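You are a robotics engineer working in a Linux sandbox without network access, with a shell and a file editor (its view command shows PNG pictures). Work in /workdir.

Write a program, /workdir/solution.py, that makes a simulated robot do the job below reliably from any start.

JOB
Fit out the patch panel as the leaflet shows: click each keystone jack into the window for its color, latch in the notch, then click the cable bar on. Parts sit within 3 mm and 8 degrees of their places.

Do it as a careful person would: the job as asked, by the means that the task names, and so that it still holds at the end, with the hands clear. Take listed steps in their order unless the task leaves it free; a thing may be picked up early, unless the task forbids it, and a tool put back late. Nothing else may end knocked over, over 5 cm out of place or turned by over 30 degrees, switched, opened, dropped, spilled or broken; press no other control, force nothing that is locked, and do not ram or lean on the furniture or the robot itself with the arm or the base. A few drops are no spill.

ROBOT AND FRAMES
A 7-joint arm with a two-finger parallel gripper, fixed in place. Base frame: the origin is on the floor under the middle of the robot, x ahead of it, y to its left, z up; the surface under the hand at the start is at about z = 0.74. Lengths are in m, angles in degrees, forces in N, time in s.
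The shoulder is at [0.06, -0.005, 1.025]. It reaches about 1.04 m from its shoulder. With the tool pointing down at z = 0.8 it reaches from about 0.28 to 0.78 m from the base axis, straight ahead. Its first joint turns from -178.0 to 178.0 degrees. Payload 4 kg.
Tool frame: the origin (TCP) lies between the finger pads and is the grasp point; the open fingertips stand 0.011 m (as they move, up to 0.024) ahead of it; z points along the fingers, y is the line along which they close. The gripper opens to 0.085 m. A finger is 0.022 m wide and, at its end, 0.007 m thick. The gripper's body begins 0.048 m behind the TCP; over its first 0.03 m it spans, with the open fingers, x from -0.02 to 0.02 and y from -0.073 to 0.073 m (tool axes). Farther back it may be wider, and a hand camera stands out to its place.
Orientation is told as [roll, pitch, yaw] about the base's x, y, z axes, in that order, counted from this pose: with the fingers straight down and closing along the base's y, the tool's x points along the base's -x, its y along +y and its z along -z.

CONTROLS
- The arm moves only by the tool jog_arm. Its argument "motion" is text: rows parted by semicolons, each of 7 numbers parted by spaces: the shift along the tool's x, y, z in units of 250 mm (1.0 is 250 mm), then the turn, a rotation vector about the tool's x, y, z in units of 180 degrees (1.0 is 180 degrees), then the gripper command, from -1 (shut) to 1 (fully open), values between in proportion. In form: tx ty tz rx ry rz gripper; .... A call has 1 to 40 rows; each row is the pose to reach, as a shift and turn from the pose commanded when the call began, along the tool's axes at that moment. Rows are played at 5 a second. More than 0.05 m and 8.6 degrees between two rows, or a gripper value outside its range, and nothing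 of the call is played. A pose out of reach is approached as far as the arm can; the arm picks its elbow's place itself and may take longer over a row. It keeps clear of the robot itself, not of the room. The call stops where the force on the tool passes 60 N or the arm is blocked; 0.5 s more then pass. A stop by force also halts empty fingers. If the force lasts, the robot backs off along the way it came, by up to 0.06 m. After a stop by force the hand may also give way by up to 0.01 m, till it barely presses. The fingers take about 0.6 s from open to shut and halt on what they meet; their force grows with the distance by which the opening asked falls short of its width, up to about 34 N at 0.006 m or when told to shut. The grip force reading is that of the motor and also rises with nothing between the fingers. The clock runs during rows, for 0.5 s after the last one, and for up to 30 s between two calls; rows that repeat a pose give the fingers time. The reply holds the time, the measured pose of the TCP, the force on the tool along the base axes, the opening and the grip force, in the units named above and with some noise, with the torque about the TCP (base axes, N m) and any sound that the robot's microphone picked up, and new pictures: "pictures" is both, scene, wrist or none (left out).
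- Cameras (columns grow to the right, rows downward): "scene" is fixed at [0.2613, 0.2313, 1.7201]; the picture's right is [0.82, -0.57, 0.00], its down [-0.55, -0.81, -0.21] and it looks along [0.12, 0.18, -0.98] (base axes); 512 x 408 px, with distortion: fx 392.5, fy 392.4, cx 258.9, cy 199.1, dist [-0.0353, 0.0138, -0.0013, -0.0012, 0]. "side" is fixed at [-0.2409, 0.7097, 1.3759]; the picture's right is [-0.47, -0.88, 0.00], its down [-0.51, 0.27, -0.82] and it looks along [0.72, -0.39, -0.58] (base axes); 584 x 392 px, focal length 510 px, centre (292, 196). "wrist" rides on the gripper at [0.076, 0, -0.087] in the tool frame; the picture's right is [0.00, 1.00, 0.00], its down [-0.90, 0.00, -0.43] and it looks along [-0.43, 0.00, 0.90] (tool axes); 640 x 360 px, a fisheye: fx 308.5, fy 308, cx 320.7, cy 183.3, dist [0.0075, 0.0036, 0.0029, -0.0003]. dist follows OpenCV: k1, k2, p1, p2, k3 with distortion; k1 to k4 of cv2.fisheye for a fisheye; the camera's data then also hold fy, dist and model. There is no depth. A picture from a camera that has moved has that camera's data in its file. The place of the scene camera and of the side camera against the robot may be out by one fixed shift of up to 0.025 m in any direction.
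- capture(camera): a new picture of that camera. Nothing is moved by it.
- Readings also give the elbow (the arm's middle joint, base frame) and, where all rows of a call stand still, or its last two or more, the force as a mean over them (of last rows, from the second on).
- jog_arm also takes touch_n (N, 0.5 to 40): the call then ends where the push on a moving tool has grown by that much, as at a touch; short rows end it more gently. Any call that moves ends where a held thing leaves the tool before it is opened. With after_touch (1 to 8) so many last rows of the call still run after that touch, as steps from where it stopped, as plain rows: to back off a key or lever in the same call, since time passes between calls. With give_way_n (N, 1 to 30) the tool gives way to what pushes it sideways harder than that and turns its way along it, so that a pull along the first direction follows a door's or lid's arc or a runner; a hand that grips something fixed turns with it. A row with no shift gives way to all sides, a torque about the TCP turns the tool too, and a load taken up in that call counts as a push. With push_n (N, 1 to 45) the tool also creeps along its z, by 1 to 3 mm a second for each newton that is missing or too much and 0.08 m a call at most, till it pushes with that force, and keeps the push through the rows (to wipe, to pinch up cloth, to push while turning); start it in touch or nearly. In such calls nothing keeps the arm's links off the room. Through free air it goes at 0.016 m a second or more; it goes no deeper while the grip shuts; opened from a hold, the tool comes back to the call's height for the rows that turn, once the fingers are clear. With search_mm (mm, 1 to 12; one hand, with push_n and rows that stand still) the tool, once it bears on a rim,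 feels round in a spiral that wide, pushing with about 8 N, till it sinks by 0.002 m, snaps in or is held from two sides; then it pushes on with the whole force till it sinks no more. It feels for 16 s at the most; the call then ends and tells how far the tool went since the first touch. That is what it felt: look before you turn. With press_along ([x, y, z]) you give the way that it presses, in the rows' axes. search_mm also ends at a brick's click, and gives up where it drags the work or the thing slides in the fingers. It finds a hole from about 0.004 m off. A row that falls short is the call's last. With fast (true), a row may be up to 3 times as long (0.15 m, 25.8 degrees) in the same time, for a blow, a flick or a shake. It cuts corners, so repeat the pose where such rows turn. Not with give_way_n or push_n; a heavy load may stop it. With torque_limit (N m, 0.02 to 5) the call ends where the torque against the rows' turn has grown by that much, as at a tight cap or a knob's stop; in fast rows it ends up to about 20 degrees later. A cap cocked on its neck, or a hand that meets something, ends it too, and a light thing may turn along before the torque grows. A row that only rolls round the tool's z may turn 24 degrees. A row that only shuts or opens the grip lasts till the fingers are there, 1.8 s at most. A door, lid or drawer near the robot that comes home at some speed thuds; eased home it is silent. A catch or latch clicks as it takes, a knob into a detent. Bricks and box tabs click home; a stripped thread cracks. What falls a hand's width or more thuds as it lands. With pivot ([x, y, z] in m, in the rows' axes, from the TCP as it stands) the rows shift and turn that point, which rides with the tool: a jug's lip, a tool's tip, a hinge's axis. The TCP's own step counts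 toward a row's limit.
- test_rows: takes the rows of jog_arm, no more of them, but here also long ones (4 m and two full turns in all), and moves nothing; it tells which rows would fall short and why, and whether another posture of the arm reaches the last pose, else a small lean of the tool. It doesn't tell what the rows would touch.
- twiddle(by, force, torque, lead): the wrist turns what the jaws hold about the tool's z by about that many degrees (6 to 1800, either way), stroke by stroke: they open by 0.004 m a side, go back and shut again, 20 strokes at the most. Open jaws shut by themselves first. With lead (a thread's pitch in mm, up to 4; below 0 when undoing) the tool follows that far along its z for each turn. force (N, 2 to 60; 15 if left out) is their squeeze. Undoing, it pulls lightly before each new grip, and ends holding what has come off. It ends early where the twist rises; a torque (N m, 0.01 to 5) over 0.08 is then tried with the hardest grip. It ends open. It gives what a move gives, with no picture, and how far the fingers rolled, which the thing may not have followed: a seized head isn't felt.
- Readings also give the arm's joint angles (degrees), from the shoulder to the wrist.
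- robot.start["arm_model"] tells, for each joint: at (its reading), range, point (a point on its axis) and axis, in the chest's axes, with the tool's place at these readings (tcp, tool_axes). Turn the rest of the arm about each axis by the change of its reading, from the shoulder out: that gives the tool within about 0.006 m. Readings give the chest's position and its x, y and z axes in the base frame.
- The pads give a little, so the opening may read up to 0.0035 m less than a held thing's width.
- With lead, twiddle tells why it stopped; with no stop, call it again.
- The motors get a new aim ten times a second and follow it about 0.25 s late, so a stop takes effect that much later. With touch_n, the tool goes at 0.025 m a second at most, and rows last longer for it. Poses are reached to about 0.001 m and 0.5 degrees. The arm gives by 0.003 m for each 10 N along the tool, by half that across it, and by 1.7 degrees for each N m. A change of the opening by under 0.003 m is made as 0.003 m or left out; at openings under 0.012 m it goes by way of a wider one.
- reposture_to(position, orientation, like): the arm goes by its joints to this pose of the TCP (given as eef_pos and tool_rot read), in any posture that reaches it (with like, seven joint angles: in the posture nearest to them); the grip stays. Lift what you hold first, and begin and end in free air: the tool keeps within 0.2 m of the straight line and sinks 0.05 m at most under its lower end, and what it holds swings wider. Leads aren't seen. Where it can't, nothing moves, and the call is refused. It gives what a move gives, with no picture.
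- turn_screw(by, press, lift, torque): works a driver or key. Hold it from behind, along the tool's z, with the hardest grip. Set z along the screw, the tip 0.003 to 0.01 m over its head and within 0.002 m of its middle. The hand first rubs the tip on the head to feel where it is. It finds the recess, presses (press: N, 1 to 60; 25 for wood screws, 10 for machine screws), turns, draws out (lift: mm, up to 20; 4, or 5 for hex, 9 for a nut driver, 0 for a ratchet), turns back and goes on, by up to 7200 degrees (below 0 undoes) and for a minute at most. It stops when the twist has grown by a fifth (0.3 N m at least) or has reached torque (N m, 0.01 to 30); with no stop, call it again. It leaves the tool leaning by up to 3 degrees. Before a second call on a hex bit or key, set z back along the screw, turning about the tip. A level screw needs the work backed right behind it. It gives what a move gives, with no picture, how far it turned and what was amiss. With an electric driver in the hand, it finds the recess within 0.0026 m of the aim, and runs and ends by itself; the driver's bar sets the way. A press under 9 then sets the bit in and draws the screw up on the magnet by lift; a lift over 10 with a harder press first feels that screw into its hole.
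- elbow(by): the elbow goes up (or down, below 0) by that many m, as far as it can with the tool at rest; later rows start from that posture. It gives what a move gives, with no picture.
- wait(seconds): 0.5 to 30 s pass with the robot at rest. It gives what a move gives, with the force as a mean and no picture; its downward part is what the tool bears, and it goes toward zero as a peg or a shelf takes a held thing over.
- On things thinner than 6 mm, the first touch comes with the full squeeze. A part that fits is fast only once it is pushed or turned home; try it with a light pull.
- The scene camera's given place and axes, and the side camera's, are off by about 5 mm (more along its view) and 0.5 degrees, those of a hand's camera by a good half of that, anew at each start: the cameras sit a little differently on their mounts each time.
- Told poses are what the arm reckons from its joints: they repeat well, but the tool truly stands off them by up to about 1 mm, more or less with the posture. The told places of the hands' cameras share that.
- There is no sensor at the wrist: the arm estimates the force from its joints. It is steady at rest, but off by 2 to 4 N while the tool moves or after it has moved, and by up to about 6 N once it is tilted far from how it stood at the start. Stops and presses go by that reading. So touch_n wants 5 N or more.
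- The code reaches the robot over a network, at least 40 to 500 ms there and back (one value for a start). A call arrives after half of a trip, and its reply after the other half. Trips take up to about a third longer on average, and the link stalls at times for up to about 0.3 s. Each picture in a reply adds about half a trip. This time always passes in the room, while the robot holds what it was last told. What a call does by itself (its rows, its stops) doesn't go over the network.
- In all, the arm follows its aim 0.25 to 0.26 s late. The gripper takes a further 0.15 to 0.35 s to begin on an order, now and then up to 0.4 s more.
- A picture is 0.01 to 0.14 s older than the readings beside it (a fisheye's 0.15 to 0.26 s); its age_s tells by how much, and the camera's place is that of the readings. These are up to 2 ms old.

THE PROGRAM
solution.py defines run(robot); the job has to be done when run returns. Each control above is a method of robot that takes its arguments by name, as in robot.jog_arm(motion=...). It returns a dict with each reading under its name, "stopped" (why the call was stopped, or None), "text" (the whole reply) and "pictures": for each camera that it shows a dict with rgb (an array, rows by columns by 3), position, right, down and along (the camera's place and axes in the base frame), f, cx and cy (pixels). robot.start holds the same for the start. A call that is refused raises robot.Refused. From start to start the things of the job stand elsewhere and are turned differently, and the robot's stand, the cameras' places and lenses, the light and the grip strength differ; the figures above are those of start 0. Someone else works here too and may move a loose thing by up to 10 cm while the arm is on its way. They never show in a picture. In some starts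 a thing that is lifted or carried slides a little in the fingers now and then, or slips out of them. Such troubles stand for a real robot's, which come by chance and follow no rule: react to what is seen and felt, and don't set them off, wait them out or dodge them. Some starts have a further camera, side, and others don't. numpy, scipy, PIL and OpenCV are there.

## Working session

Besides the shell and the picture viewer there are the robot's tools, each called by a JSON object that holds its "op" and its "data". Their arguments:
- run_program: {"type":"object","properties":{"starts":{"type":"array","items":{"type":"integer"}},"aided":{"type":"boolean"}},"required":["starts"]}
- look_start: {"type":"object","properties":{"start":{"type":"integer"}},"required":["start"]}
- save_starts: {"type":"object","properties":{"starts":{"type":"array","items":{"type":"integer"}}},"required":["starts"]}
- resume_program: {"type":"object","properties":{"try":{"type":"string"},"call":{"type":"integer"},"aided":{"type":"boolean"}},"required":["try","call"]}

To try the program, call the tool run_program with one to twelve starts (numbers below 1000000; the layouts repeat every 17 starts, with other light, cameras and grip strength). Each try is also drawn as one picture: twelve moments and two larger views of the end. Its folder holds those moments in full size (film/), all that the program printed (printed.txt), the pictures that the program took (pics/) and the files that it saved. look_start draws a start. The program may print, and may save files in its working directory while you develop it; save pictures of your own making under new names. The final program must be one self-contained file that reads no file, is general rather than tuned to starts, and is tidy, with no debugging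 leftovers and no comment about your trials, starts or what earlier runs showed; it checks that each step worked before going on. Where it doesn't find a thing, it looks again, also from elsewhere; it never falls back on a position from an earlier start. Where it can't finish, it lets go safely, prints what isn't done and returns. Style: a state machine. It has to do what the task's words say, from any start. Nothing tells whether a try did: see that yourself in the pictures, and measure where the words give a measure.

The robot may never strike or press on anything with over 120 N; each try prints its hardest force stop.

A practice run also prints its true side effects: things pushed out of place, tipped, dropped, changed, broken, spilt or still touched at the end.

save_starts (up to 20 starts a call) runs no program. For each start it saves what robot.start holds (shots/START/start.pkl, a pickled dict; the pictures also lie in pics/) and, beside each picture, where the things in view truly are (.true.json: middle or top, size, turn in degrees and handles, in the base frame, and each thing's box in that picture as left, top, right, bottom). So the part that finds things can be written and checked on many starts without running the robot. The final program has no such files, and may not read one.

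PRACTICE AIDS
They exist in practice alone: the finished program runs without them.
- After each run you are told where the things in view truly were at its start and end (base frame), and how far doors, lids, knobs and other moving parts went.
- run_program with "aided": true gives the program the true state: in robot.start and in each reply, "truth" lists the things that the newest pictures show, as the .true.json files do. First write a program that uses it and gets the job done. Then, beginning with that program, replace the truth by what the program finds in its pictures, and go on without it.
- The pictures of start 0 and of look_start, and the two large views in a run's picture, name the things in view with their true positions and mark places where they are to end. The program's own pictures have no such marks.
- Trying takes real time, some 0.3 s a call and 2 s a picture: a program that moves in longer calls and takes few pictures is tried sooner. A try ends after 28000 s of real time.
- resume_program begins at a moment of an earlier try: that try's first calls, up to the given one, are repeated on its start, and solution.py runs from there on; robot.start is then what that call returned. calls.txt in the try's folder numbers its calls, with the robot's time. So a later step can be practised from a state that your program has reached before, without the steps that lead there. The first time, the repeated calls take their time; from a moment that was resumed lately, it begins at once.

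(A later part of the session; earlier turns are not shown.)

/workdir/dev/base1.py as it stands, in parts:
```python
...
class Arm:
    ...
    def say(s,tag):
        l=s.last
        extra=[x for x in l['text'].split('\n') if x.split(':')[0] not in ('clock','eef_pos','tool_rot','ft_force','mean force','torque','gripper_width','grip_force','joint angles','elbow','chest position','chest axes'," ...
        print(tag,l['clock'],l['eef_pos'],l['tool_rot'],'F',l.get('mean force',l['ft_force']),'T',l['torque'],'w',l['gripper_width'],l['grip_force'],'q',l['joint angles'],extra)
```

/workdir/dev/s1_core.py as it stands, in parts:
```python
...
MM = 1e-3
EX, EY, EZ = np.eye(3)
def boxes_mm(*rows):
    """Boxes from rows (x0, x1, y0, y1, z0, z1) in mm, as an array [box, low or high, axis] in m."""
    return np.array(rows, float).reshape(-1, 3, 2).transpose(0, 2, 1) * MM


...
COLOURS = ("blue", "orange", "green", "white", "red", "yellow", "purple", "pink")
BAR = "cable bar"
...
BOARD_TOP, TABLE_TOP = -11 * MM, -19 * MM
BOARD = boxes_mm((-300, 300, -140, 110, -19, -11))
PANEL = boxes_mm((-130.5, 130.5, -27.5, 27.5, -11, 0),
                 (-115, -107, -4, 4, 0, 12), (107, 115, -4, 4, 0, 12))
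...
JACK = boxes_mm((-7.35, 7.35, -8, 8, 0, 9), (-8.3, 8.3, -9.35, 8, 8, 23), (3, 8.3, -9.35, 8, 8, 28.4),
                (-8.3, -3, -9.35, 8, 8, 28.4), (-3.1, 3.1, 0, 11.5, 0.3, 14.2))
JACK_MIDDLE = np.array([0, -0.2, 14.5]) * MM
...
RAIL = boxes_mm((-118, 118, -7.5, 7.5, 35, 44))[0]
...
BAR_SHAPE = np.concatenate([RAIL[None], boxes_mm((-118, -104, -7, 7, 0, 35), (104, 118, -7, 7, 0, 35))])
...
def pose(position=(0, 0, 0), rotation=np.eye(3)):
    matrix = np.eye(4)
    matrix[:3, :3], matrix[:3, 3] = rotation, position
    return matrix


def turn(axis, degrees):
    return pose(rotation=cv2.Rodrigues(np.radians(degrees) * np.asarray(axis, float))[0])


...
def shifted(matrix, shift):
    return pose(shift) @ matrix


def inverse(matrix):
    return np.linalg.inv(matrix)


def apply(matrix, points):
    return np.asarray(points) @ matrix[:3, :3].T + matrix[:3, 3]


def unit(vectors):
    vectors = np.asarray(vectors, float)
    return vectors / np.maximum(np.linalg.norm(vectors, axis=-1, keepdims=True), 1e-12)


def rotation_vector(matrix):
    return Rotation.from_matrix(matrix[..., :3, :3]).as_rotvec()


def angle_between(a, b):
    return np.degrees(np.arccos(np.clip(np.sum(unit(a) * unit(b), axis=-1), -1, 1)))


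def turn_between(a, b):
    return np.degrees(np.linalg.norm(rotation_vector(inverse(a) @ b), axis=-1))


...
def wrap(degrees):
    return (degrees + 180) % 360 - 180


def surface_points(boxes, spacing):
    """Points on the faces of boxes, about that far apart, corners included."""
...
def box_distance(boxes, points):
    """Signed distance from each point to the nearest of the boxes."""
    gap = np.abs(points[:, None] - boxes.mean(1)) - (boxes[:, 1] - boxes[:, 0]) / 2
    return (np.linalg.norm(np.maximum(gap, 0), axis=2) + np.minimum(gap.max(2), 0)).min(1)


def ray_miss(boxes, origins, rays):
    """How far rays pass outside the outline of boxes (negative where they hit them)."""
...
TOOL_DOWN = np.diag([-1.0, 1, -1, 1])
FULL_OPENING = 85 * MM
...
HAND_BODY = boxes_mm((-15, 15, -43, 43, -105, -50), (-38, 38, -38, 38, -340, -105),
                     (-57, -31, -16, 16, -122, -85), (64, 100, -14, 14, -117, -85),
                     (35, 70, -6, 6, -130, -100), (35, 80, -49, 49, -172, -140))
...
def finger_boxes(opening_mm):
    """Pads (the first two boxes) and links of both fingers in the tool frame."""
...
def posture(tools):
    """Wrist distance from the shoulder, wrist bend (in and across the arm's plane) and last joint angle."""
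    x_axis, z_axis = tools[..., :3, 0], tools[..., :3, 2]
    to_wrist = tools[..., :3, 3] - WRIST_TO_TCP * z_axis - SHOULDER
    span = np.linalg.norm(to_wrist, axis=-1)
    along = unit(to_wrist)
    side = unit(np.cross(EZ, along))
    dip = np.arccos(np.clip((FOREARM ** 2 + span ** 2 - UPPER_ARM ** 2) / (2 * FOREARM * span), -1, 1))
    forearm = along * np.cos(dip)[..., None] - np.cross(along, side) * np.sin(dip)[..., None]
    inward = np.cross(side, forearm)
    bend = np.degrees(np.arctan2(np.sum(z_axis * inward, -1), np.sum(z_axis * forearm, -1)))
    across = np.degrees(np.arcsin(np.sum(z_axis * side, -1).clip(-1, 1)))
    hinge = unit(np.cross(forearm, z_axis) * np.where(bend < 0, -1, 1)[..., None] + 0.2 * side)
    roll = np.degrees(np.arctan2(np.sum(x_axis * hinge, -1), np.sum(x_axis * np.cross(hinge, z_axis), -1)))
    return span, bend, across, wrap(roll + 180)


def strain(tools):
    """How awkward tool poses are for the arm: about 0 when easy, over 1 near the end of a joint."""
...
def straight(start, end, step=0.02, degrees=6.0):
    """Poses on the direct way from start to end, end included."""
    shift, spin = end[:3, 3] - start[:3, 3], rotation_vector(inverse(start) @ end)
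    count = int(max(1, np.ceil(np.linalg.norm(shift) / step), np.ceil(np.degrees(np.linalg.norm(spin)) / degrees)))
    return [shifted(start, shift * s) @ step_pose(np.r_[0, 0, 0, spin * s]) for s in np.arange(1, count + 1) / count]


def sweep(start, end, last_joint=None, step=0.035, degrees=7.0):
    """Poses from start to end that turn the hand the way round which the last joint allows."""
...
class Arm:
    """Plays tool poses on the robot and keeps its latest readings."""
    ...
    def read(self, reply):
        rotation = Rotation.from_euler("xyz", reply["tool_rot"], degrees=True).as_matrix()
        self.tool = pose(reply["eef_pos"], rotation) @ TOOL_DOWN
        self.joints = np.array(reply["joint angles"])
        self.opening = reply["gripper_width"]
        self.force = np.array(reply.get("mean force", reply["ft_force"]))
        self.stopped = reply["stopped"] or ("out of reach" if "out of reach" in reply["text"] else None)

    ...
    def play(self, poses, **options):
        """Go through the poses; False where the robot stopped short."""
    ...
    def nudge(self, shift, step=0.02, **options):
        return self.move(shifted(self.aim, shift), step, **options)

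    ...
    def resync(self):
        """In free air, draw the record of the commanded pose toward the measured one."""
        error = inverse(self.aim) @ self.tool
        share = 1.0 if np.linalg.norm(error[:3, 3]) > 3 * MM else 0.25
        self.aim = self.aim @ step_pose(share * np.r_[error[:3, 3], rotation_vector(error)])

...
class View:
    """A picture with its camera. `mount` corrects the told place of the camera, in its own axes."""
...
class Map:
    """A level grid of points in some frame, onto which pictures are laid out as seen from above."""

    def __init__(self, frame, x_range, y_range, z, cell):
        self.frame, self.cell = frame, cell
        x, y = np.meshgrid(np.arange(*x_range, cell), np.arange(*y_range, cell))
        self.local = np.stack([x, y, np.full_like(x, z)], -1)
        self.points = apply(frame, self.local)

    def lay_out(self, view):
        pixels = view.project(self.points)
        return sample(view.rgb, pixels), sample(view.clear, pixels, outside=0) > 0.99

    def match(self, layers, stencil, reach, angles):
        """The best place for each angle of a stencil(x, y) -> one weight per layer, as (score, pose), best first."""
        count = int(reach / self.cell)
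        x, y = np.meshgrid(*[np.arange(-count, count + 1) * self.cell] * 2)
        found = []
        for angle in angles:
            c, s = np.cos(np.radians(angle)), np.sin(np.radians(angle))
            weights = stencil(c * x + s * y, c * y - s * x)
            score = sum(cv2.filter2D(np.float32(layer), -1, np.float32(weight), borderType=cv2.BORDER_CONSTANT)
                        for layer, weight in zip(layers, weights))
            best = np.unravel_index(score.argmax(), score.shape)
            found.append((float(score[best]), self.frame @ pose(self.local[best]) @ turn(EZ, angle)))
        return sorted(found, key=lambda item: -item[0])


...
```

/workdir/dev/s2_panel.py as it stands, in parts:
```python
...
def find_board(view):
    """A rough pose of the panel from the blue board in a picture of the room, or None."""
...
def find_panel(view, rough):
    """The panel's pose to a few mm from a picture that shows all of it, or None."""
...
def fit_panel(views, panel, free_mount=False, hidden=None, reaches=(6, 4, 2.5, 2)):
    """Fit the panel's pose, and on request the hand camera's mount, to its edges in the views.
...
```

View /tmp/m.png

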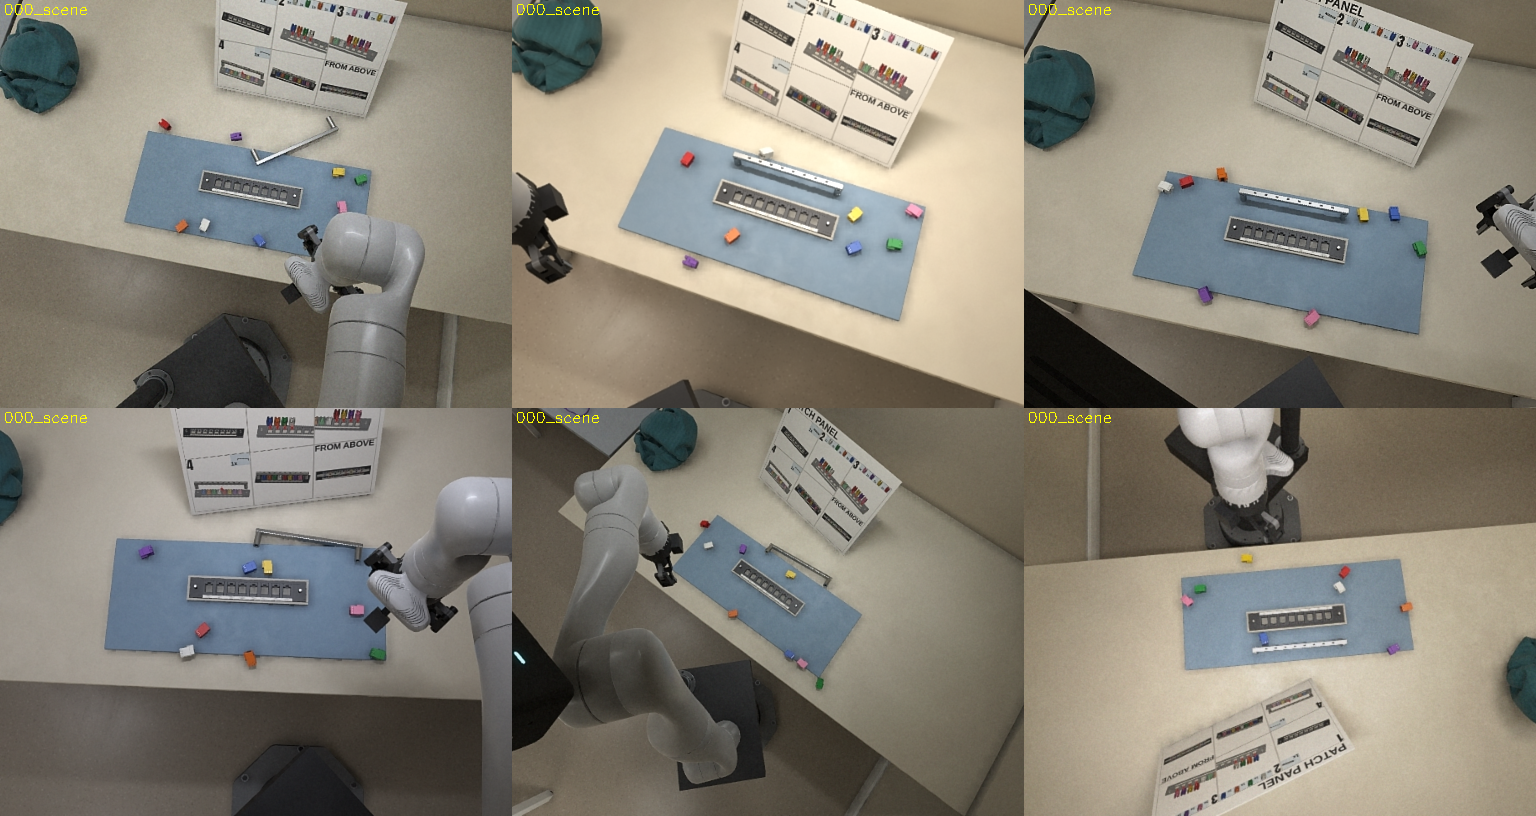

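```bash
cd /workdir; python - <<'E'
s=open('dev/s1_core.py').read()
s=s.replace("return span, bend, across, wrap(roll + 180)","return span, bend, across, wrap(180 - roll)")
open('dev/s1_core.py','w').write(s)
exec(s)
import pickle,glob
for f in sorted(glob.glob('runs/0*/*.pkl'))[:40]:
    d=pickle.load(open(f,'rb'))['arm']
    T=pose(d['eef_pos'],Rotation.from_euler('xyz',d['tool_rot'],degrees=True).as_matrix())@TOOL_DOWN
    print(f,np.round(posture(T),2),d['joint angles'])
for i in range(17):
    d=pickle.load(open(f'shots/{i}/start.pkl','rb'))
    print(i,d['eef_pos'],d['tool_rot'],d['joint angles'],d['chest position'],list(d['pictures']))
E
```

```text
Traceback (most recent call last):
  File "<stdin>", line 7, in <module>
KeyError: 'arm'
```

```bash
cd /workdir; python - <<'E'
exec(open('dev/s1_core.py').read())
import pickle,glob
for f in sorted(glob.glob('runs/0*/*.pkl'))[:50]:
    d=pickle.load(open(f,'rb')).get('arm')
    if not d: continue
    T=pose(d['eef_pos'],Rotation.from_euler('xyz',d['tool_rot'],degrees=True).as_matrix())@TOOL_DOWN
    print(f,np.round(posture(T),2),d['joint angles'])
for i in range(17):
    d=pickle.load(open(f'shots/{i}/start.pkl','rb'))
    print(i,d['eef_pos'],d['tool_rot'],d['joint angles'],d['chest position'],list(d['pictures']))
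E
```

```text
runs/004_start0/p00.pkl [ 0.56 53.14  0.19 82.91] [40.4, 47.5, -21.1, 80.8, 18.7, 55.0, 69.0]
runs/004_start0/p01.pkl [  0.57  57.63  23.83 119.99] [10.2, 57.4, -36.5, 77.5, 6.8, 56.8, 97.8]
runs/004_start0/p02.pkl [ 0.57 52.47 -0.12 76.02] [47.9, 50.1, -19.5, 78.6, 18.5, 54.4, 62.8]
runs/004_start0/p03.pkl [ 0.56 53.91  0.16 -7.12] [54.0, 45.2, 3.2, 81.3, -3.0, 54.0, -4.9]
runs/004_start0/p04.pkl [ 0.39 -0.55 -0.26  1.11] [45.5, 37.0, 0.3, 118.3, -1.5, -0.4, 1.5]
runs/004_start0/p05.pkl [  0.69  94.23   4.16 -11.43] [57.8, 66.2, 4.0, 39.2, -7.4, 94.5, -10.0]
runs/004_start0/p06.pkl [  0.56  52.79   0.14 -97.78] [66.6, 46.7, 25.0, 82.2, -22.2, 55.6, -81.0]
runs/004_start0/p07.pkl [   0.63   72.22  -21.56 -128.11] [90.8, 63.2, 37.9, 62.6, -10.9, 71.6, -108.7]
runs/004_start0/p08.pkl [  0.57  57.69  24.17 -62.63] [37.1, 49.9, 10.9, 79.4, -36.4, 64.2, -54.3]
runs/004_start0/p09.pkl [   0.57   52.07    0.18 -156.73] [67.4, 52.2, 39.1, 81.4, -35.6, 59.2, -130.9]
runs/004_start0/p10.pkl [   0.7    93.16   -3.37 -171.3 ] [71.4, 71.1, 39.6, 38.9, -30.2, 96.4, -157.6]
runs/004_start0/p11.pkl [   0.41    7.95   10.07 -130.39] [52.9, 35.3, 10.2, 113.9, -64.5, 17.7, -95.4]
runs/005_start0/b00.pkl [   0.48   37.16   -0.22 -139.24] [74.3, 44.7, 30.3, 101.6, -31.5, 42.3, -111.4]
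runs/005_start0/b01.pkl [  0.44  36.85  24.62 -53.16] [38.7, 40.4, 0.3, 108.7, -37.5, 43.5, -47.0]
runs/005_start0/b02.pkl [  0.38  25.18  -0.17 -50.66] [62.0, 34.4, 8.5, 120.3, -10.8, 25.7, -39.6]
runs/005_start0/b03.pkl [  0.5   63.03  16.78 -24.04] [39.7, 47.6, -2.0, 95.1, -17.2, 64.0, -23.8]
runs/005_start0/b04.pkl [ 0.5  64.11 -0.99  1.09] [45.8, 45.8, -5.3, 95.1, 4.8, 64.4, -2.5]
runs/005_start0/b05.pkl [ 0.38 25.86  0.25 55.39] [28.6, 36.3, -16.7, 118.6, 21.0, 27.7, 34.9]
runs/005_start0/b06.pkl [  0.5   60.74 -18.53  26.32] [54.0, 47.2, -4.9, 96.4, 24.4, 63.6, 21.5]
runs/005_start0/b07.pkl [  0.43  34.13 -24.6   56.42] [51.9, 40.7, -10.0, 109.5, 46.5, 45.3, 43.6]
runs/005_start0/b08.pkl [  0.37   5.87 -19.03  84.14] [50.0, 36.5, -8.9, 120.9, 77.8, 24.9, 56.7]
runs/005_start0/b09.pkl [  0.46  44.41  22.89 132.34] [-1.5, 54.1, -48.6, 102.3, 19.2, 45.1, 91.4]
runs/005_start0/g00.pkl [ 0.44 42.13 -0.1  90.29] [20.9, 35.7, -34.7, 106.2, 27.4, 46.6, 65.1]
runs/005_start0/g17.pkl [ 0.44 42.13 -0.1  90.29] [20.9, 35.7, -34.7, 106.2, 27.4, 46.6, 65.1]
runs/005_start0/g30.pkl [ 0.44 42.13 -0.1  90.29] [20.9, 35.7, -34.7, 106.2, 27.4, 46.6, 65.1]
runs/005_start0/g40.pkl [ 0.44 42.13 -0.1  90.29] [20.9, 35.7, -34.7, 106.2, 27.4, 46.6, 65.1]
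runs/005_start0/g60.pkl [ 0.44 42.13 -0.1  90.29] [20.9, 35.7, -34.7, 106.2, 27.4, 46.6, 65.1]
runs/005_start0/side.pkl [ 0.45 42.17  0.   90.45] [20.8, 35.8, -34.8, 106.1, 27.3, 46.6, 65.2]
runs/005_start0/side2.pkl [ 0.44 42.13 -0.1  90.29] [20.9, 35.7, -34.7, 106.2, 27.4, 46.6, 65.1]
runs/005_start0/side3.pkl [ 0.45 42.21  0.4   1.23] [36.6, 31.3, -10.6, 106.7, 7.5, 42.6, -6.1]
runs/006_start0/above.pkl [ 0.49 44.46 -0.18 81.4 ] [35.8, 42.3, -28.0, 96.3, 25.4, 48.0, 60.1]
runs/006_start0/at.pkl [  0.29 -17.37  43.14  14.49] [-21.3, 64.7, -51.7, 134.5, -2.4, -11.9, 87.7]
runs/006_start0/lift.pkl [ 2.900e-01 -5.790e+00  4.309e+01 -1.000e-02] [-24.6, 54.4, -58.2, 134.3, -5.7, -3.5, 82.7]
runs/006_start0/open.pkl [  0.5   49.62  41.96 -38.51] [20.5, 54.3, -8.3, 94.4, -43.5, 57.2, -38.8]
runs/006_start0/over.pkl [  0.5   49.8   41.88 -38.73] [20.5, 53.9, -8.3, 94.5, -43.5, 57.4, -39.0]
runs/006_start0/side.pkl [ 0.49 44.46 -0.18 81.4 ] [35.8, 42.3, -28.0, 96.3, 25.4, 48.0, 60.1]
runs/007_start0/hover.pkl [ 5.7000e-01  5.3260e+01  3.0000e-02 -1.0573e+02] [72.6, 49.9, 22.5, 78.6, -20.8, 55.6, -90.7]
runs/007_start0/in.pkl [ 5.7000e-01  5.1600e+01  5.0000e-02 -1.0601e+02] [72.7, 50.3, 22.2, 79.2, -21.2, 54.1, -90.6]
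runs/007_start0/touch.pkl [ 5.7000e-01  5.2900e+01  3.0000e-02 -1.0575e+02] [72.6, 50.2, 22.4, 78.7, -20.9, 55.3, -90.6]
runs/009_start0/in.pkl [   0.57   51.5     0.23 -105.59] [72.0, 50.8, 21.3, 78.9, -20.7, 53.8, -90.7]
runs/009_start0/out.pkl [   0.58   55.26    0.12 -105.55] [72.3, 48.5, 22.0, 77.9, -19.6, 57.4, -91.4]
0 [0.3938, 0.1894, 0.9973] [0.0, 0.0, 0.0] [-1.0, 17.4, -39.4, 99.7, 11.9, 67.1, 138.2] [0.0001, 0.0001, 1.0247] ['scene', 'wrist', 'side']
1 [-0.0253, 0.3755, 1.0727] [0.0, 0.0, 0.0] [85.4, 11.6, -21.5, 89.4, 4.3, 79.8, 72.8] [-0.0, -0.0001, 1.0248] ['scene', 'wrist', 'side']
2 [0.1104, 0.449, 1.0281] [0.0, 0.0, 0.0] [81.8, 20.7, -2.3, 84.3, 0.9, 75.0, 95.8] [-0.0001, 0.0002, 1.0247] ['scene', 'wrist', 'side']
3 [0.432, 0.1574, 1.0869] [0.0, 0.0, 0.0] [-19.5, 23.0, -63.2, 83.1, 20.5, 86.3, 136.9] [0.0001, 0.0, 1.0246] ['scene', 'wrist', 'side']
4 [0.4483, 0.1042, 1.0491] [0.2, -0.1, 0.0] [-33.8, 42.1, -92.6, 89.2, 42.1, 92.2, 122.3] [-0.0001, -0.0001, 1.0249] ['scene', 'wrist', 'side']
5 [0.1522, 0.435, 1.081] [0.0, 0.0, 0.0] [78.6, 18.3, 1.0, 77.9, -0.3, 83.8, 102.4] [-0.0, 0.0, 1.0247] ['scene', 'wrist', 'side']
6 [0.4072, 0.3205, 1.035] [0.1, 0.0, -0.1] [37.0, 23.5, -8.5, 79.1, 3.3, 77.6, 134.4] [0.0, -0.0001, 1.0247] ['scene', 'wrist', 'side']
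7 [0.4616, -0.1214, 1.0276] [0.0, 0.0, 0.0] [20.4, 20.8, 52.6, 91.8, -17.0, 75.8, -145.3] [0.0, 0.0001, 1.0247] ['scene', 'wrist', 'side']
8 [0.3622, 0.2836, 1.0476] [0.1, 0.0, 0.0] [37.1, 15.3, -7.8, 88.5, 2.1, 76.3, 134.9] [0.0, 0.0, 1.0249] ['scene', 'wrist', 'side']
9 [0.0112, 0.4597, 1.0051] [0.0, 0.0, 0.0] [95.3, 22.9, -0.8, 85.3, 0.3, 71.8, 83.8] [-0.0001, -0.0001, 1.0249] ['scene', 'wrist', 'side']
10 [0.2559, 0.3823, 1.0103] [0.0, 0.0, 0.0] [62.1, 18.4, -0.8, 90.9, 0.3, 70.6, 117.1] [0.0, -0.0, 1.0246] ['scene', 'wrist', 'side']
11 [0.1505, 0.3448, 1.0892] [0.0, 0.1, -0.1] [75.0, 6.2, -0.1, 91.9, 0.0, 81.9, 104.9] [0.0001, -0.0001, 1.0248] ['scene', 'wrist', 'side']
12 [0.2909, 0.3559, 1.0933] [0.0, 0.0, 0.0] [58.8, 15.2, 2.7, 79.9, -0.7, 84.9, 123.9] [0.0, -0.0, 1.0249] ['scene', 'wrist', 'side']
13 [0.2035, 0.4124, 1.0142] [0.1, 0.0, 0.0] [67.3, 19.3, -4.5, 89.0, 1.5, 71.7, 107.9] [0.0001, -0.0001, 1.0248] ['scene', 'wrist', 'side']
14 [0.2239, 0.4018, 1.0035] [0.0, 0.0, 0.0] [63.2, 19.5, -6.1, 90.8, 2.2, 69.7, 110.3] [0.0002, 0.0001, 1.0249] ['scene', 'wrist', 'side']
15 [0.4599, 0.0042, 1.0893] [0.0, 0.0, 0.0] [-48.1, 37.3, -90.7, 83.3, 37.5, 95.7, 141.6] [-0.0001, 0.0, 1.0249] ['scene', 'wrist', 'side']
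16 [0.3397, 0.3038, 1.0046] [0.0, 0.0, 0.1] [46.1, 16.6, -1.3, 94.7, 0.4, 68.7, 132.5] [0.0, 0.0, 1.0248] ['scene', 'wrist', 'side']
```

```bash
cd /workdir; cat > dev/s5_bench.py <<'E'


# ---------------------------------------------------------------------------------------------
# Room to move
# ---------------------------------------------------------------------------------------------

def shape_of(name):
    return BAR_SHAPE if name == BAR else JACK


def middle_of(name, part):
    return apply(part, RAIL.mean(0) if name == BAR else JACK_MIDDLE)


@functools.lru_cache(maxsize=None)
def skin(name):
    return surface_points(shape_of(name), 5 * MM)


@functools.lru_cache(maxsize=None)
def hand_outline(opening_mm):
    """The hand's boxes, its body's grown for safety, and their corners."""
    boxes = np.concatenate([finger_boxes(opening_mm), HAND_BODY + np.array([[-4 * MM], [4 * MM]])])
    return boxes, surface_points(boxes, 1.0)


class Bench:
    """What is known of the work place, and how much room it leaves to the hand."""

    def __init__(self, panel):
        self.panel = panel
        self.parts = {}
        self.glimpsed = {}
        board = surface_points(BOARD, 6 * MM)
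        brim = (board[:, 2] == BOARD[0, 1, 2]) & (np.abs(board[:, :2] - BOARD[0, :, :2].mean(0))
                                                  > np.diff(BOARD[0, :, :2], axis=0) / 2 - MM).any(1)
        panel_skin = surface_points(PANEL, 5 * MM)
        self.fixed = np.concatenate([board[brim], panel_skin[panel_skin[:, 2] > -6 * MM]])

    def local(self, points):
        return apply(inverse(self.panel), points)

    def floor(self, points):
        """The height of the board or the table under points."""
        flat = self.local(points)[..., :2]
        on_board = ((flat > BOARD[0, 0, :2]) & (flat < BOARD[0, 1, :2])).all(-1)
        return self.panel[2, 3] + np.where(on_board, BOARD_TOP, TABLE_TOP)

    def place_of(self, name):
        return middle_of(name, self.parts[name]) if name in self.parts else self.glimpsed.get(name)

    def loose_points(self, without=None):
        """Points on the parts; a jack that was only glimpsed counts as a ball round its place."""
        ball = unit(surface_points(boxes_mm((-1, 1, -1, 1, -1, 1)), 0.4 * MM)) * (18 * MM, 18 * MM, 13 * MM)
        clouds = [apply(part, skin(name)) for name, part in self.parts.items() if name != without]
        clouds += [place + ball for name, place in self.glimpsed.items() if name != without and name not in self.parts]
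        return np.concatenate(clouds + [np.zeros((0, 3))])

    def obstacles(self, without=None):
        return np.concatenate([apply(self.panel, self.fixed), self.loose_points(without)])

    def leaflet_gap(self, points):
        """The room to a slanted wall behind the board and its parts, which stands for the leaflet."""
        places = [self.place_of(name) for name in {*self.parts, *self.glimpsed}]
        foot = max([0.16] + [self.local(place)[1] + 0.04 for place in places])
        local = self.local(points)
        return (foot + 0.5 * (local[:, 2] - TABLE_TOP) - local[:, 1]).min()

    def room(self, tools, opening, without=None, held=None):
        """The least gap of the hand at the tool poses, and of the part `without` if held in it at that pose."""
        boxes, corners = hand_outline(round(opening / MM))
        if held is not None:
            corners = np.concatenate([corners, apply(held, skin(without))])
        points, least = self.obstacles(without), 0.1
        for tool in tools:
            outer = apply(tool, corners)
            least = min(least, (outer[:, 2] - self.floor(outer)).min(), self.leaflet_gap(outer))
            near = points[points[:, 2] > outer[:, 2].min() - 0.03]
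            near = apply(inverse(tool), near)
            near = near[(np.abs(near[:, :2]) < 0.15).all(1)]
            if len(near):
                least = min(least, box_distance(boxes, near).min())
                if held is not None:
                    least = min(least, box_distance(shape_of(without), apply(inverse(held), near)).min())
        return least

    def hidden(self, eye, points, without=None):
        """Which points lie behind or next to other parts, as seen from `eye`."""
        covered = np.zeros(len(points), bool)
        for name, part in self.parts.items():
            if name != without:
                local, origin = apply(inverse(part), points), apply(inverse(part), eye)
                nearer = np.linalg.norm(local - origin, axis=1) > box_distance(shape_of(name), origin[None])[0]
                covered |= nearer & (ray_miss(shape_of(name), origin, unit(local - origin)) < 2 * MM)
        return covered

    def route(self, start, goal, opening, last_joint, name=None, held=None):
        """A way from start to goal, raised as far as it takes to pass over everything."""
        for lift in (0, 0.015, 0.04, 0.07, 0.11, 0.16):
            level = min(start[2, 3], goal[2, 3]) + lift
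            up, over = (shifted(end, EZ * max(level - end[2, 3], 0)) for end in (start, goal))
            across = sweep(up, over, last_joint)
            if self.room(across, opening, name, held) > (12 * MM if lift else 20 * MM):
                break
        return (straight(start, up) if up[2, 3] > start[2, 3] else []) + across + straight(over, goal)

    def viewpoints(self, tool, eye, target, distance, count, slant, opening=FULL_OPENING, without=None):
        """Tool poses from which the hand's camera sees the target from different sides, in a handy order."""
        tools = np.array([turn(EZ, bearing) @ turn(EY, lean) @ turn(EZ, twist - bearing) @ TOOL_DOWN
                          for lean, bearings in ((0, 1), (14, 8), (28, 8))
                          for bearing in np.arange(bearings) * 45 for twist in range(0, 360, 20)])
        sight = (tools @ eye)[:, :3, 2]
        tools[:, :3, 3] = target - sight * distance - (tools @ eye)[:, :3, 3]
        cost = 2 * strain(tools) + np.abs(angle_between(sight, -EZ) - slant) / 40
        cost += np.abs(posture(tools)[3] - posture(tool)[3]) / 500
        chosen, apart = [], np.ones((2, len(tools)))
        while len(chosen) < count and np.isfinite(cost).any():
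            best = np.argmin(cost - 1.6 * apart[0] - 0.5 * apart[1])
            cost[best] = np.inf
            covered = self.hidden((tools[best] @ eye)[:3, 3], target[None], without)[0]
            if not covered and self.room(tools[best][None], opening) > 12 * MM:
                chosen.append(tools[best])
                apart = np.minimum(apart, [angle_between(sight, sight[best]) / 55, turn_between(tools[best], tools) / 90])
        chosen.sort(key=lambda view: posture(view)[3])
        nearer_first = not chosen or abs(posture(chosen[0])[3] - posture(tool)[3]) < abs(posture(chosen[-1])[3] - posture(tool)[3])
        return chosen if nearer_first else chosen[::-1]
E
cat > dev/rec.py <<'E'


import pickle as _pickle, time as _time
class Recorder:
    def __init__(s, robot):
        s._r=robot; s.start=robot.start; s.Refused=robot.Refused; s.n=0; s.last=robot.start; s.tag=''; s.truth={}
    def __getattr__(s,k):
        f=getattr(s._r,k)
        def g(**kw):
            r=f(**kw); s.n+=1
            if k=='capture':
                for t in r.get('truth',[]): s.truth[t['name']]=t
                d=dict(r); d['arm']={a:b for a,b in s.last.items() if a!='pictures'}; d['tag']=s.tag
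                _pickle.dump(d,open('c%04d.pkl'%s.n,'wb'))
            elif k!='test_rows':
                s.last=r
                if r['stopped'] or 'out of reach' in r['text']: print('   [%d] STOP'%s.n,r['stopped'],[l for l in r['text'].split('\n') if 'reach' in l],r['eef_pos'],r['joint angles'])
            return r
        return g
E
cat > dev/collect.py <<'E'


def run(robot):
    robot=Recorder(robot); arm=Arm(robot)
    eye=inverse(arm.tool)@View(robot.start['pictures']['wrist']).told
    mount=np.eye(4)
    def go(goal):
        path=bench.route(arm.aim,goal,arm.opening,arm.joints[6])
        ok=arm.play(path+[goal]); arm.resync()
        if not ok: print('short',np.round(posture(goal),2),strain(goal))
    def snap(tag):
        robot.tag=tag
        return View(robot.capture(camera='wrist')['pictures']['wrist'],mount,arm.tool,arm.opening)
    def look(target,dist,count,slant,tag,without=None):
        out=[]
        for t in bench.viewpoints(arm.aim,eye,target,dist,count,slant,without=without):
            go(t); out.append(snap(tag))
        return out
    rough=find_board(View(robot.start['pictures']['scene']))
    bench=Bench(rough)
    print(robot.test_rows(motion='0 0 0.1 0 0 0 1;0 0 0.2 0 0 0 1')['text'])
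    print(robot.test_rows(motion='0 0 0.1 0 0 0 1;-3 0 0.2 0 0 0 1')['text'])
    v=look(rough[:3,3],0.33,1,5,'over')
    panel=find_panel(v[0],rough); panel,_,a=fit_panel(v,panel); print('first',panel[:3,3],a)
    bench.panel=panel
    v+=look(panel[:3,3],0.21,5,30,'cal')
    panel,mount,a=fit_panel(v,panel,True); print('cal',panel[:3,3],np.degrees(np.arctan2(panel[1,0],panel[0,0])),mount[:3,3],np.degrees(rotation_vector(mount)),a)
    bench.panel=panel
    _pickle.dump(dict(panel=panel,mount=mount),open('cal.pkl','wb'))
    for x in (-0.22,0.22): look(apply(panel,(x,0,0)),0.33,1,5,'survey')
    robot.tag='scene'; robot.capture(camera='scene')
    T=dict(robot.truth); print(T['patch panel'])
    _pickle.dump(T,open('truth.pkl','wb'))
    for c in COLOURS:
        if c+' keystone' in T: bench.glimpsed[c]=np.array(T[c+' keystone']['centre'])
    b=T[BAR]; B=pose(b['centre'])@turn(EZ,b['yaw'])@pose((0,0,-.022)); bench.parts[BAR]=B
    for c in bench.glimpsed:
        look(bench.glimpsed[c],0.165,3,35,c,c)
    for x in (0,-.09,.09):
        look(apply(B,(x,0,.022)),0.2,1 if x==0 else 2,25,'bar',BAR)
    arm.nudge((0,0,.1))
E
cat > dev/mk.sh <<'E'
#!/bin/bash
# mk.sh parts... -> solution.py
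cd /workdir/dev; cat "$@" > ../solution.py; python -c "import ast;ast.parse(open('/workdir/solution.py').read())"
E
chmod +x dev/mk.sh; dev/mk.sh s1_core.py s2_panel.py s5_bench.py rec.py collect.py
```

```text
(no output)
```

{"op": "run_program", "data": {"starts": [0], "aided": true}}

```text
start 0: the program ran to its end; ended at 173 s after 78 calls; force stops 0; side effects: none; picture: runs/014_start0/film.png
truly, at the start (base frame, m): blue keystone middle [0.339, 0.318, 0.756], turned 96.0 degrees; orange keystone middle [0.201, 0.457, 0.756], turned 12.0 degrees; green keystone middle [0.643, 0.299, 0.756], turned 167.0 degrees; white keystone middle [0.249, 0.427, 0.756], turned 34.0 degrees; red keystone middle [0.308, 0.713, 0.751], turned 16.0 degrees; yellow keystone middle [0.606, 0.347, 0.756], turned 144.0 degrees; purple keystone middle [0.445, 0.58, 0.751], turned 65.0 degrees; pink keystone middle [0.558, 0.27, 0.756], turned 65.0 degrees; cable bar middle [0.566, 0.483, 0.752], turned -9.0 degrees; panel kit board middle [0.385, 0.428, 0.748], turned -45.0 degrees; patch panel middle [0.396, 0.438, 0.759], turned -45.0 degrees
truly, at the end (base frame, m): blue keystone middle [0.339, 0.318, 0.756], turned 96.0 degrees; orange keystone middle [0.201, 0.457, 0.756], turned 12.0 degrees; green keystone middle [0.643, 0.299, 0.756], turned 167.0 degrees; white keystone middle [0.249, 0.427, 0.756], turned 34.0 degrees; red keystone middle [0.308, 0.713, 0.751], turned 16.0 degrees; yellow keystone middle [0.606, 0.347, 0.756], turned 144.0 degrees; purple keystone middle [0.445, 0.58, 0.751], turned 65.0 degrees; pink keystone middle [0.558, 0.27, 0.756], turned 65.0 degrees; cable bar middle [0.566, 0.483, 0.752], turned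 -9.0 degrees; panel leaflet middle [0.69, 0.65, 0.873], turned -47.0 degrees; patch panel middle [0.396, 0.438, 0.759], turned -45.0 degrees; panel kit board middle [0.385, 0.428, 0.748], turned -45.0 degrees
every row is in reach
would fall short: row 2 (row 2: joint 4 at its end (1 is at the shoulder); short by 0.416 m and 0.0 degrees; no clear posture reaches the last pose from here)
first [0.39607751 0.43905817 0.7563685 ] 0.995049504950495
cal [0.39698613 0.43679836 0.75919461] -44.51593918093658 [ 0.0001509   0.00056864 -0.00305522] [-0.30980155  0.08198133 -0.3802311 ] 0.9448751076658053
{'name': 'patch panel', 'centre': [0.396, 0.438, 0.759], 'size': [0.25, 0.044, 0.023], 'yaw': -45.0, 'tilt': 0, 'foot_top_z': [0.748, 0.771]}
```

```bash
cd /workdir; cat > dev/off.py <<'E'
import pickle,glob,os,sys,time
for _f in ('s1_core','s2_panel','s3_jack','s4_bar','s5_bench'):
    if os.path.exists(f'/workdir/dev/{_f}.py'): exec(open(f'/workdir/dev/{_f}.py').read())
np.set_printoptions(precision=4,suppress=True,linewidth=160)
def loadview(f,mount=np.eye(4)):
    d=pickle.load(open(f,'rb')); a=d['arm']
    if 'wrist' not in d['pictures']: return None
    T=pose(a['eef_pos'],Rotation.from_euler('xyz',a['tool_rot'],degrees=True).as_matrix())@TOOL_DOWN
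    v=View(d['pictures']['wrist'],mount,T,a['gripper_width']); v.tag=d.get('tag'); v.file=f; v.truth={t['name']:t for t in d.get('truth',[])}; v.arm=a
    return v
def loadrun(r,mount=None):
    cal=pickle.load(open(r+'/cal.pkl','rb')) if os.path.exists(r+'/cal.pkl') else dict(mount=np.eye(4),panel=None)
    vs=[loadview(f,cal['mount'] if mount is None else mount) for f in sorted(glob.glob(r+'/c0*.pkl')+glob.glob(r+'/c1*.pkl'))]
    return [v for v in vs if v],cal
def yaw(T): return np.degrees(np.arctan2(T[1,0],T[0,0]))
def save(f,im): cv2.imwrite(f,np.clip(im,0,255).astype(np.uint8)[...,::-1] if im.ndim==3 else np.clip(im,0,255).astype(np.uint8))
def grid(ims,cols):
    ims=[i if i.ndim==3 else np.dstack([i]*3) for i in ims]
    h=max(i.shape[0] for i in ims); w=max(i.shape[1] for i in ims)
    ims=[np.pad(np.float32(i),((0,h-i.shape[0]),(0,w-i.shape[1]),(0,0))) for i in ims]
    while len(ims)%cols: ims.append(np.zeros_like(ims[0]))
    return np.vstack([np.hstack(ims[k:k+cols]) for k in range(0,len(ims),cols)])
E
python - <<'E'
exec(open('/workdir/dev/off.py').read())
vs,cal=loadrun('runs/014_start0',np.eye(4))
print(np.load('/tmp/dl0.npy'))
def rep(v):
    for x in v: x.mount=np.eye(4)
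    p,m,a=fit_panel(v,cal['panel'],True,reaches=(8,6,4,2.5,2)); print(len(v),p[:3,3],yaw(p),m[:3,3]*1e3,np.degrees(rotation_vector(m)),a)
rep(vs[:6]); rep(vs[:8]); rep(vs[1:8]); rep(vs)
save('/tmp/m.png',grid([v.rgb for v in vs[:9]],3))
E
```

```text
[ 0.0011  0.0009 -0.0027 -0.0019 -0.0032  0.0024]
6 [0.397  0.4368 0.7592] -44.50992850967308 [ 0.1467  0.5676 -3.062 ] [-0.3109  0.0831 -0.3859] 0.9448751076658053
8 [0.397  0.4368 0.7592] -45.03419343176515 [ 0.2685  0.905  -3.1665] [-0.2232  0.0539  0.139 ] 0.9403192227619709
7 [0.397  0.4368 0.7592] -45.03445910764766 [ 0.3573  0.8329 -3.1683] [-0.246   0.0226  0.1311] 0.933817594834544
37 [0.3969 0.4369 0.7591] -44.99854803775554 [ 0.7864  0.8926 -3.4519] [-0.2198 -0.1056  0.1309] 0.8759063022866704
```

View /tmp/m.png

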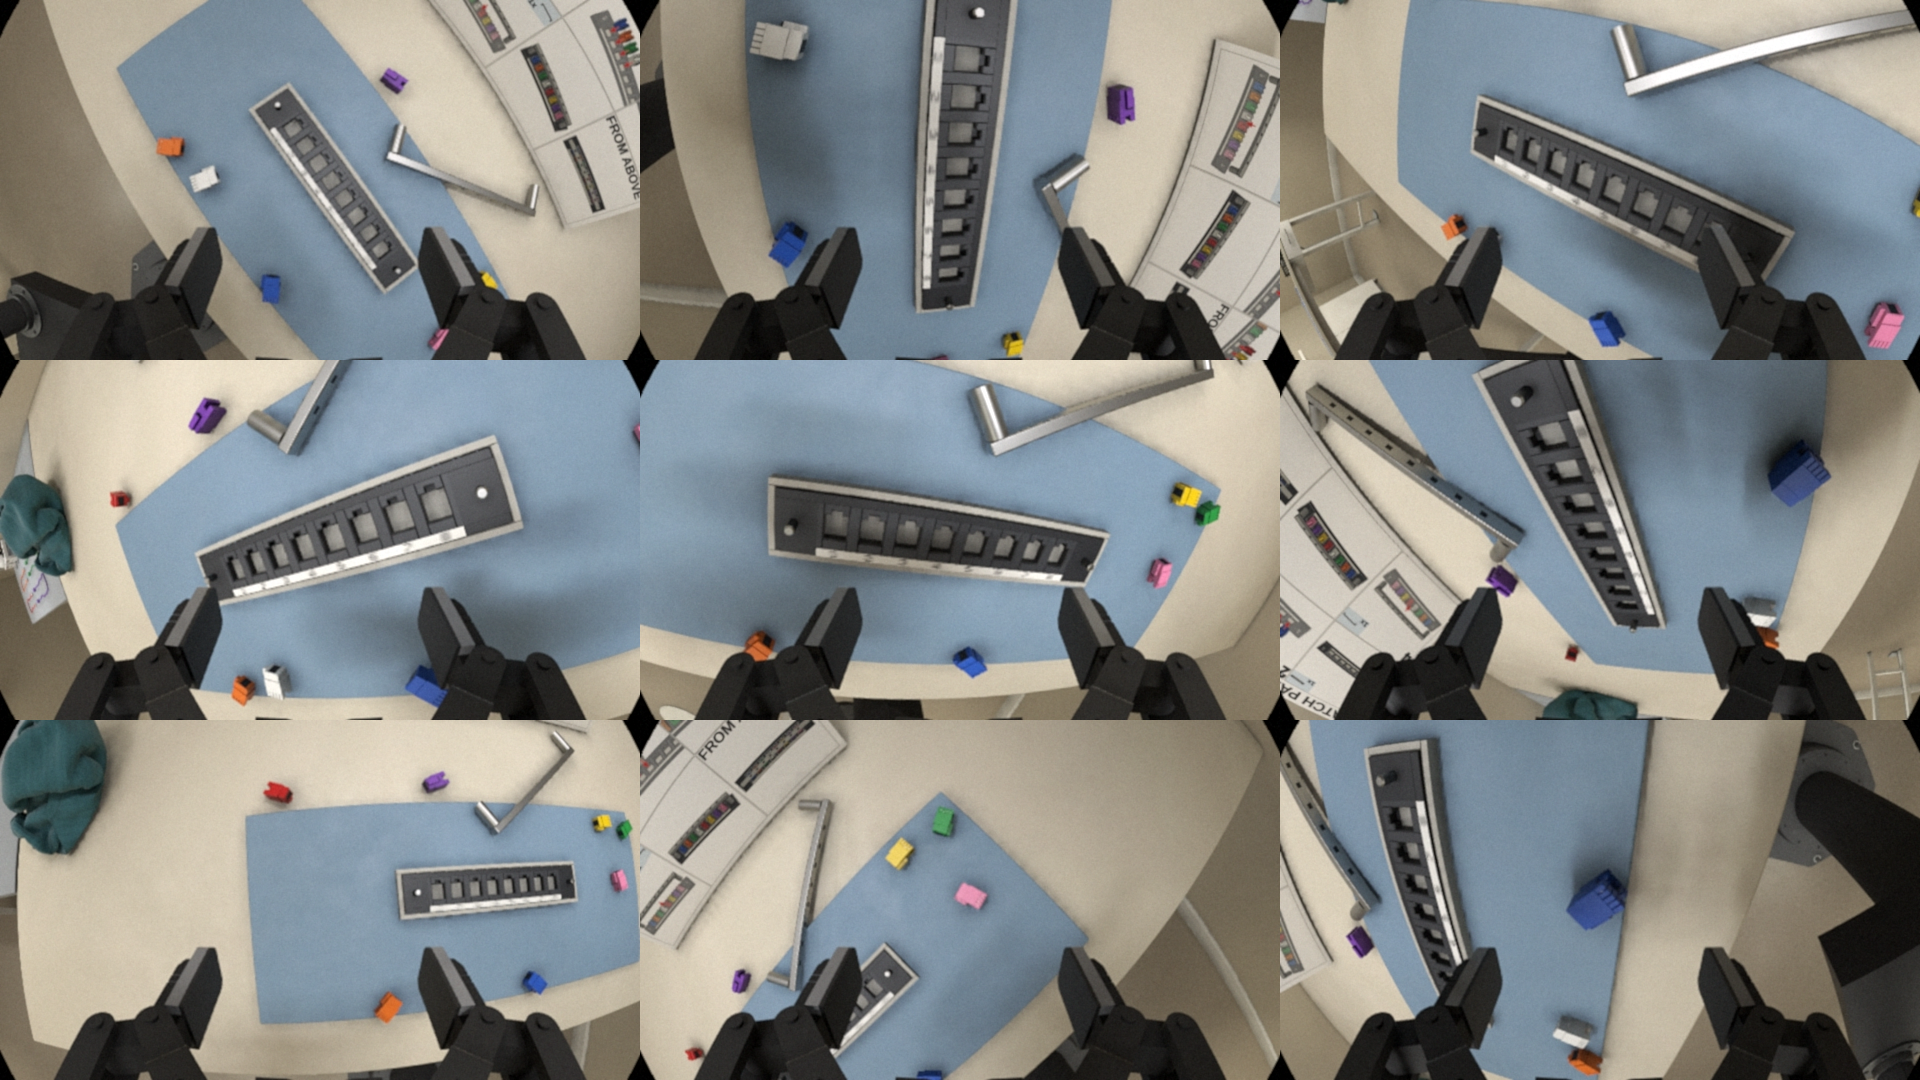

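```bash
cd /workdir; python - <<'E'
s=open('dev/collect.py').read()
s=s.replace("""    v+=look(panel[:3,3],0.21,5,30,'cal')
""","""    for x in (-0.22,0.22): v+=look(apply(panel,(x,0,0)),0.33,1,5,'survey')
    for x in (0.06,-0.06): v+=look(apply(panel,(x,0,0)),0.21,3,30,'cal')
""")
s=s.replace("""    for x in (-0.22,0.22): look(apply(panel,(x,0,0)),0.33,1,5,'survey')
""","")
s=s.replace("fit_panel(v,panel,True)","fit_panel(v,panel,True,reaches=(8,6,4,2.5,2))")
s='\n'.join(l for l in s.split('\n') if 'test_rows' not in l)
open('dev/collect.py','w').write(s)
E
dev/mk.sh s1_core.py s2_panel.py s5_bench.py rec.py collect.py
```

```text
(no output)
```

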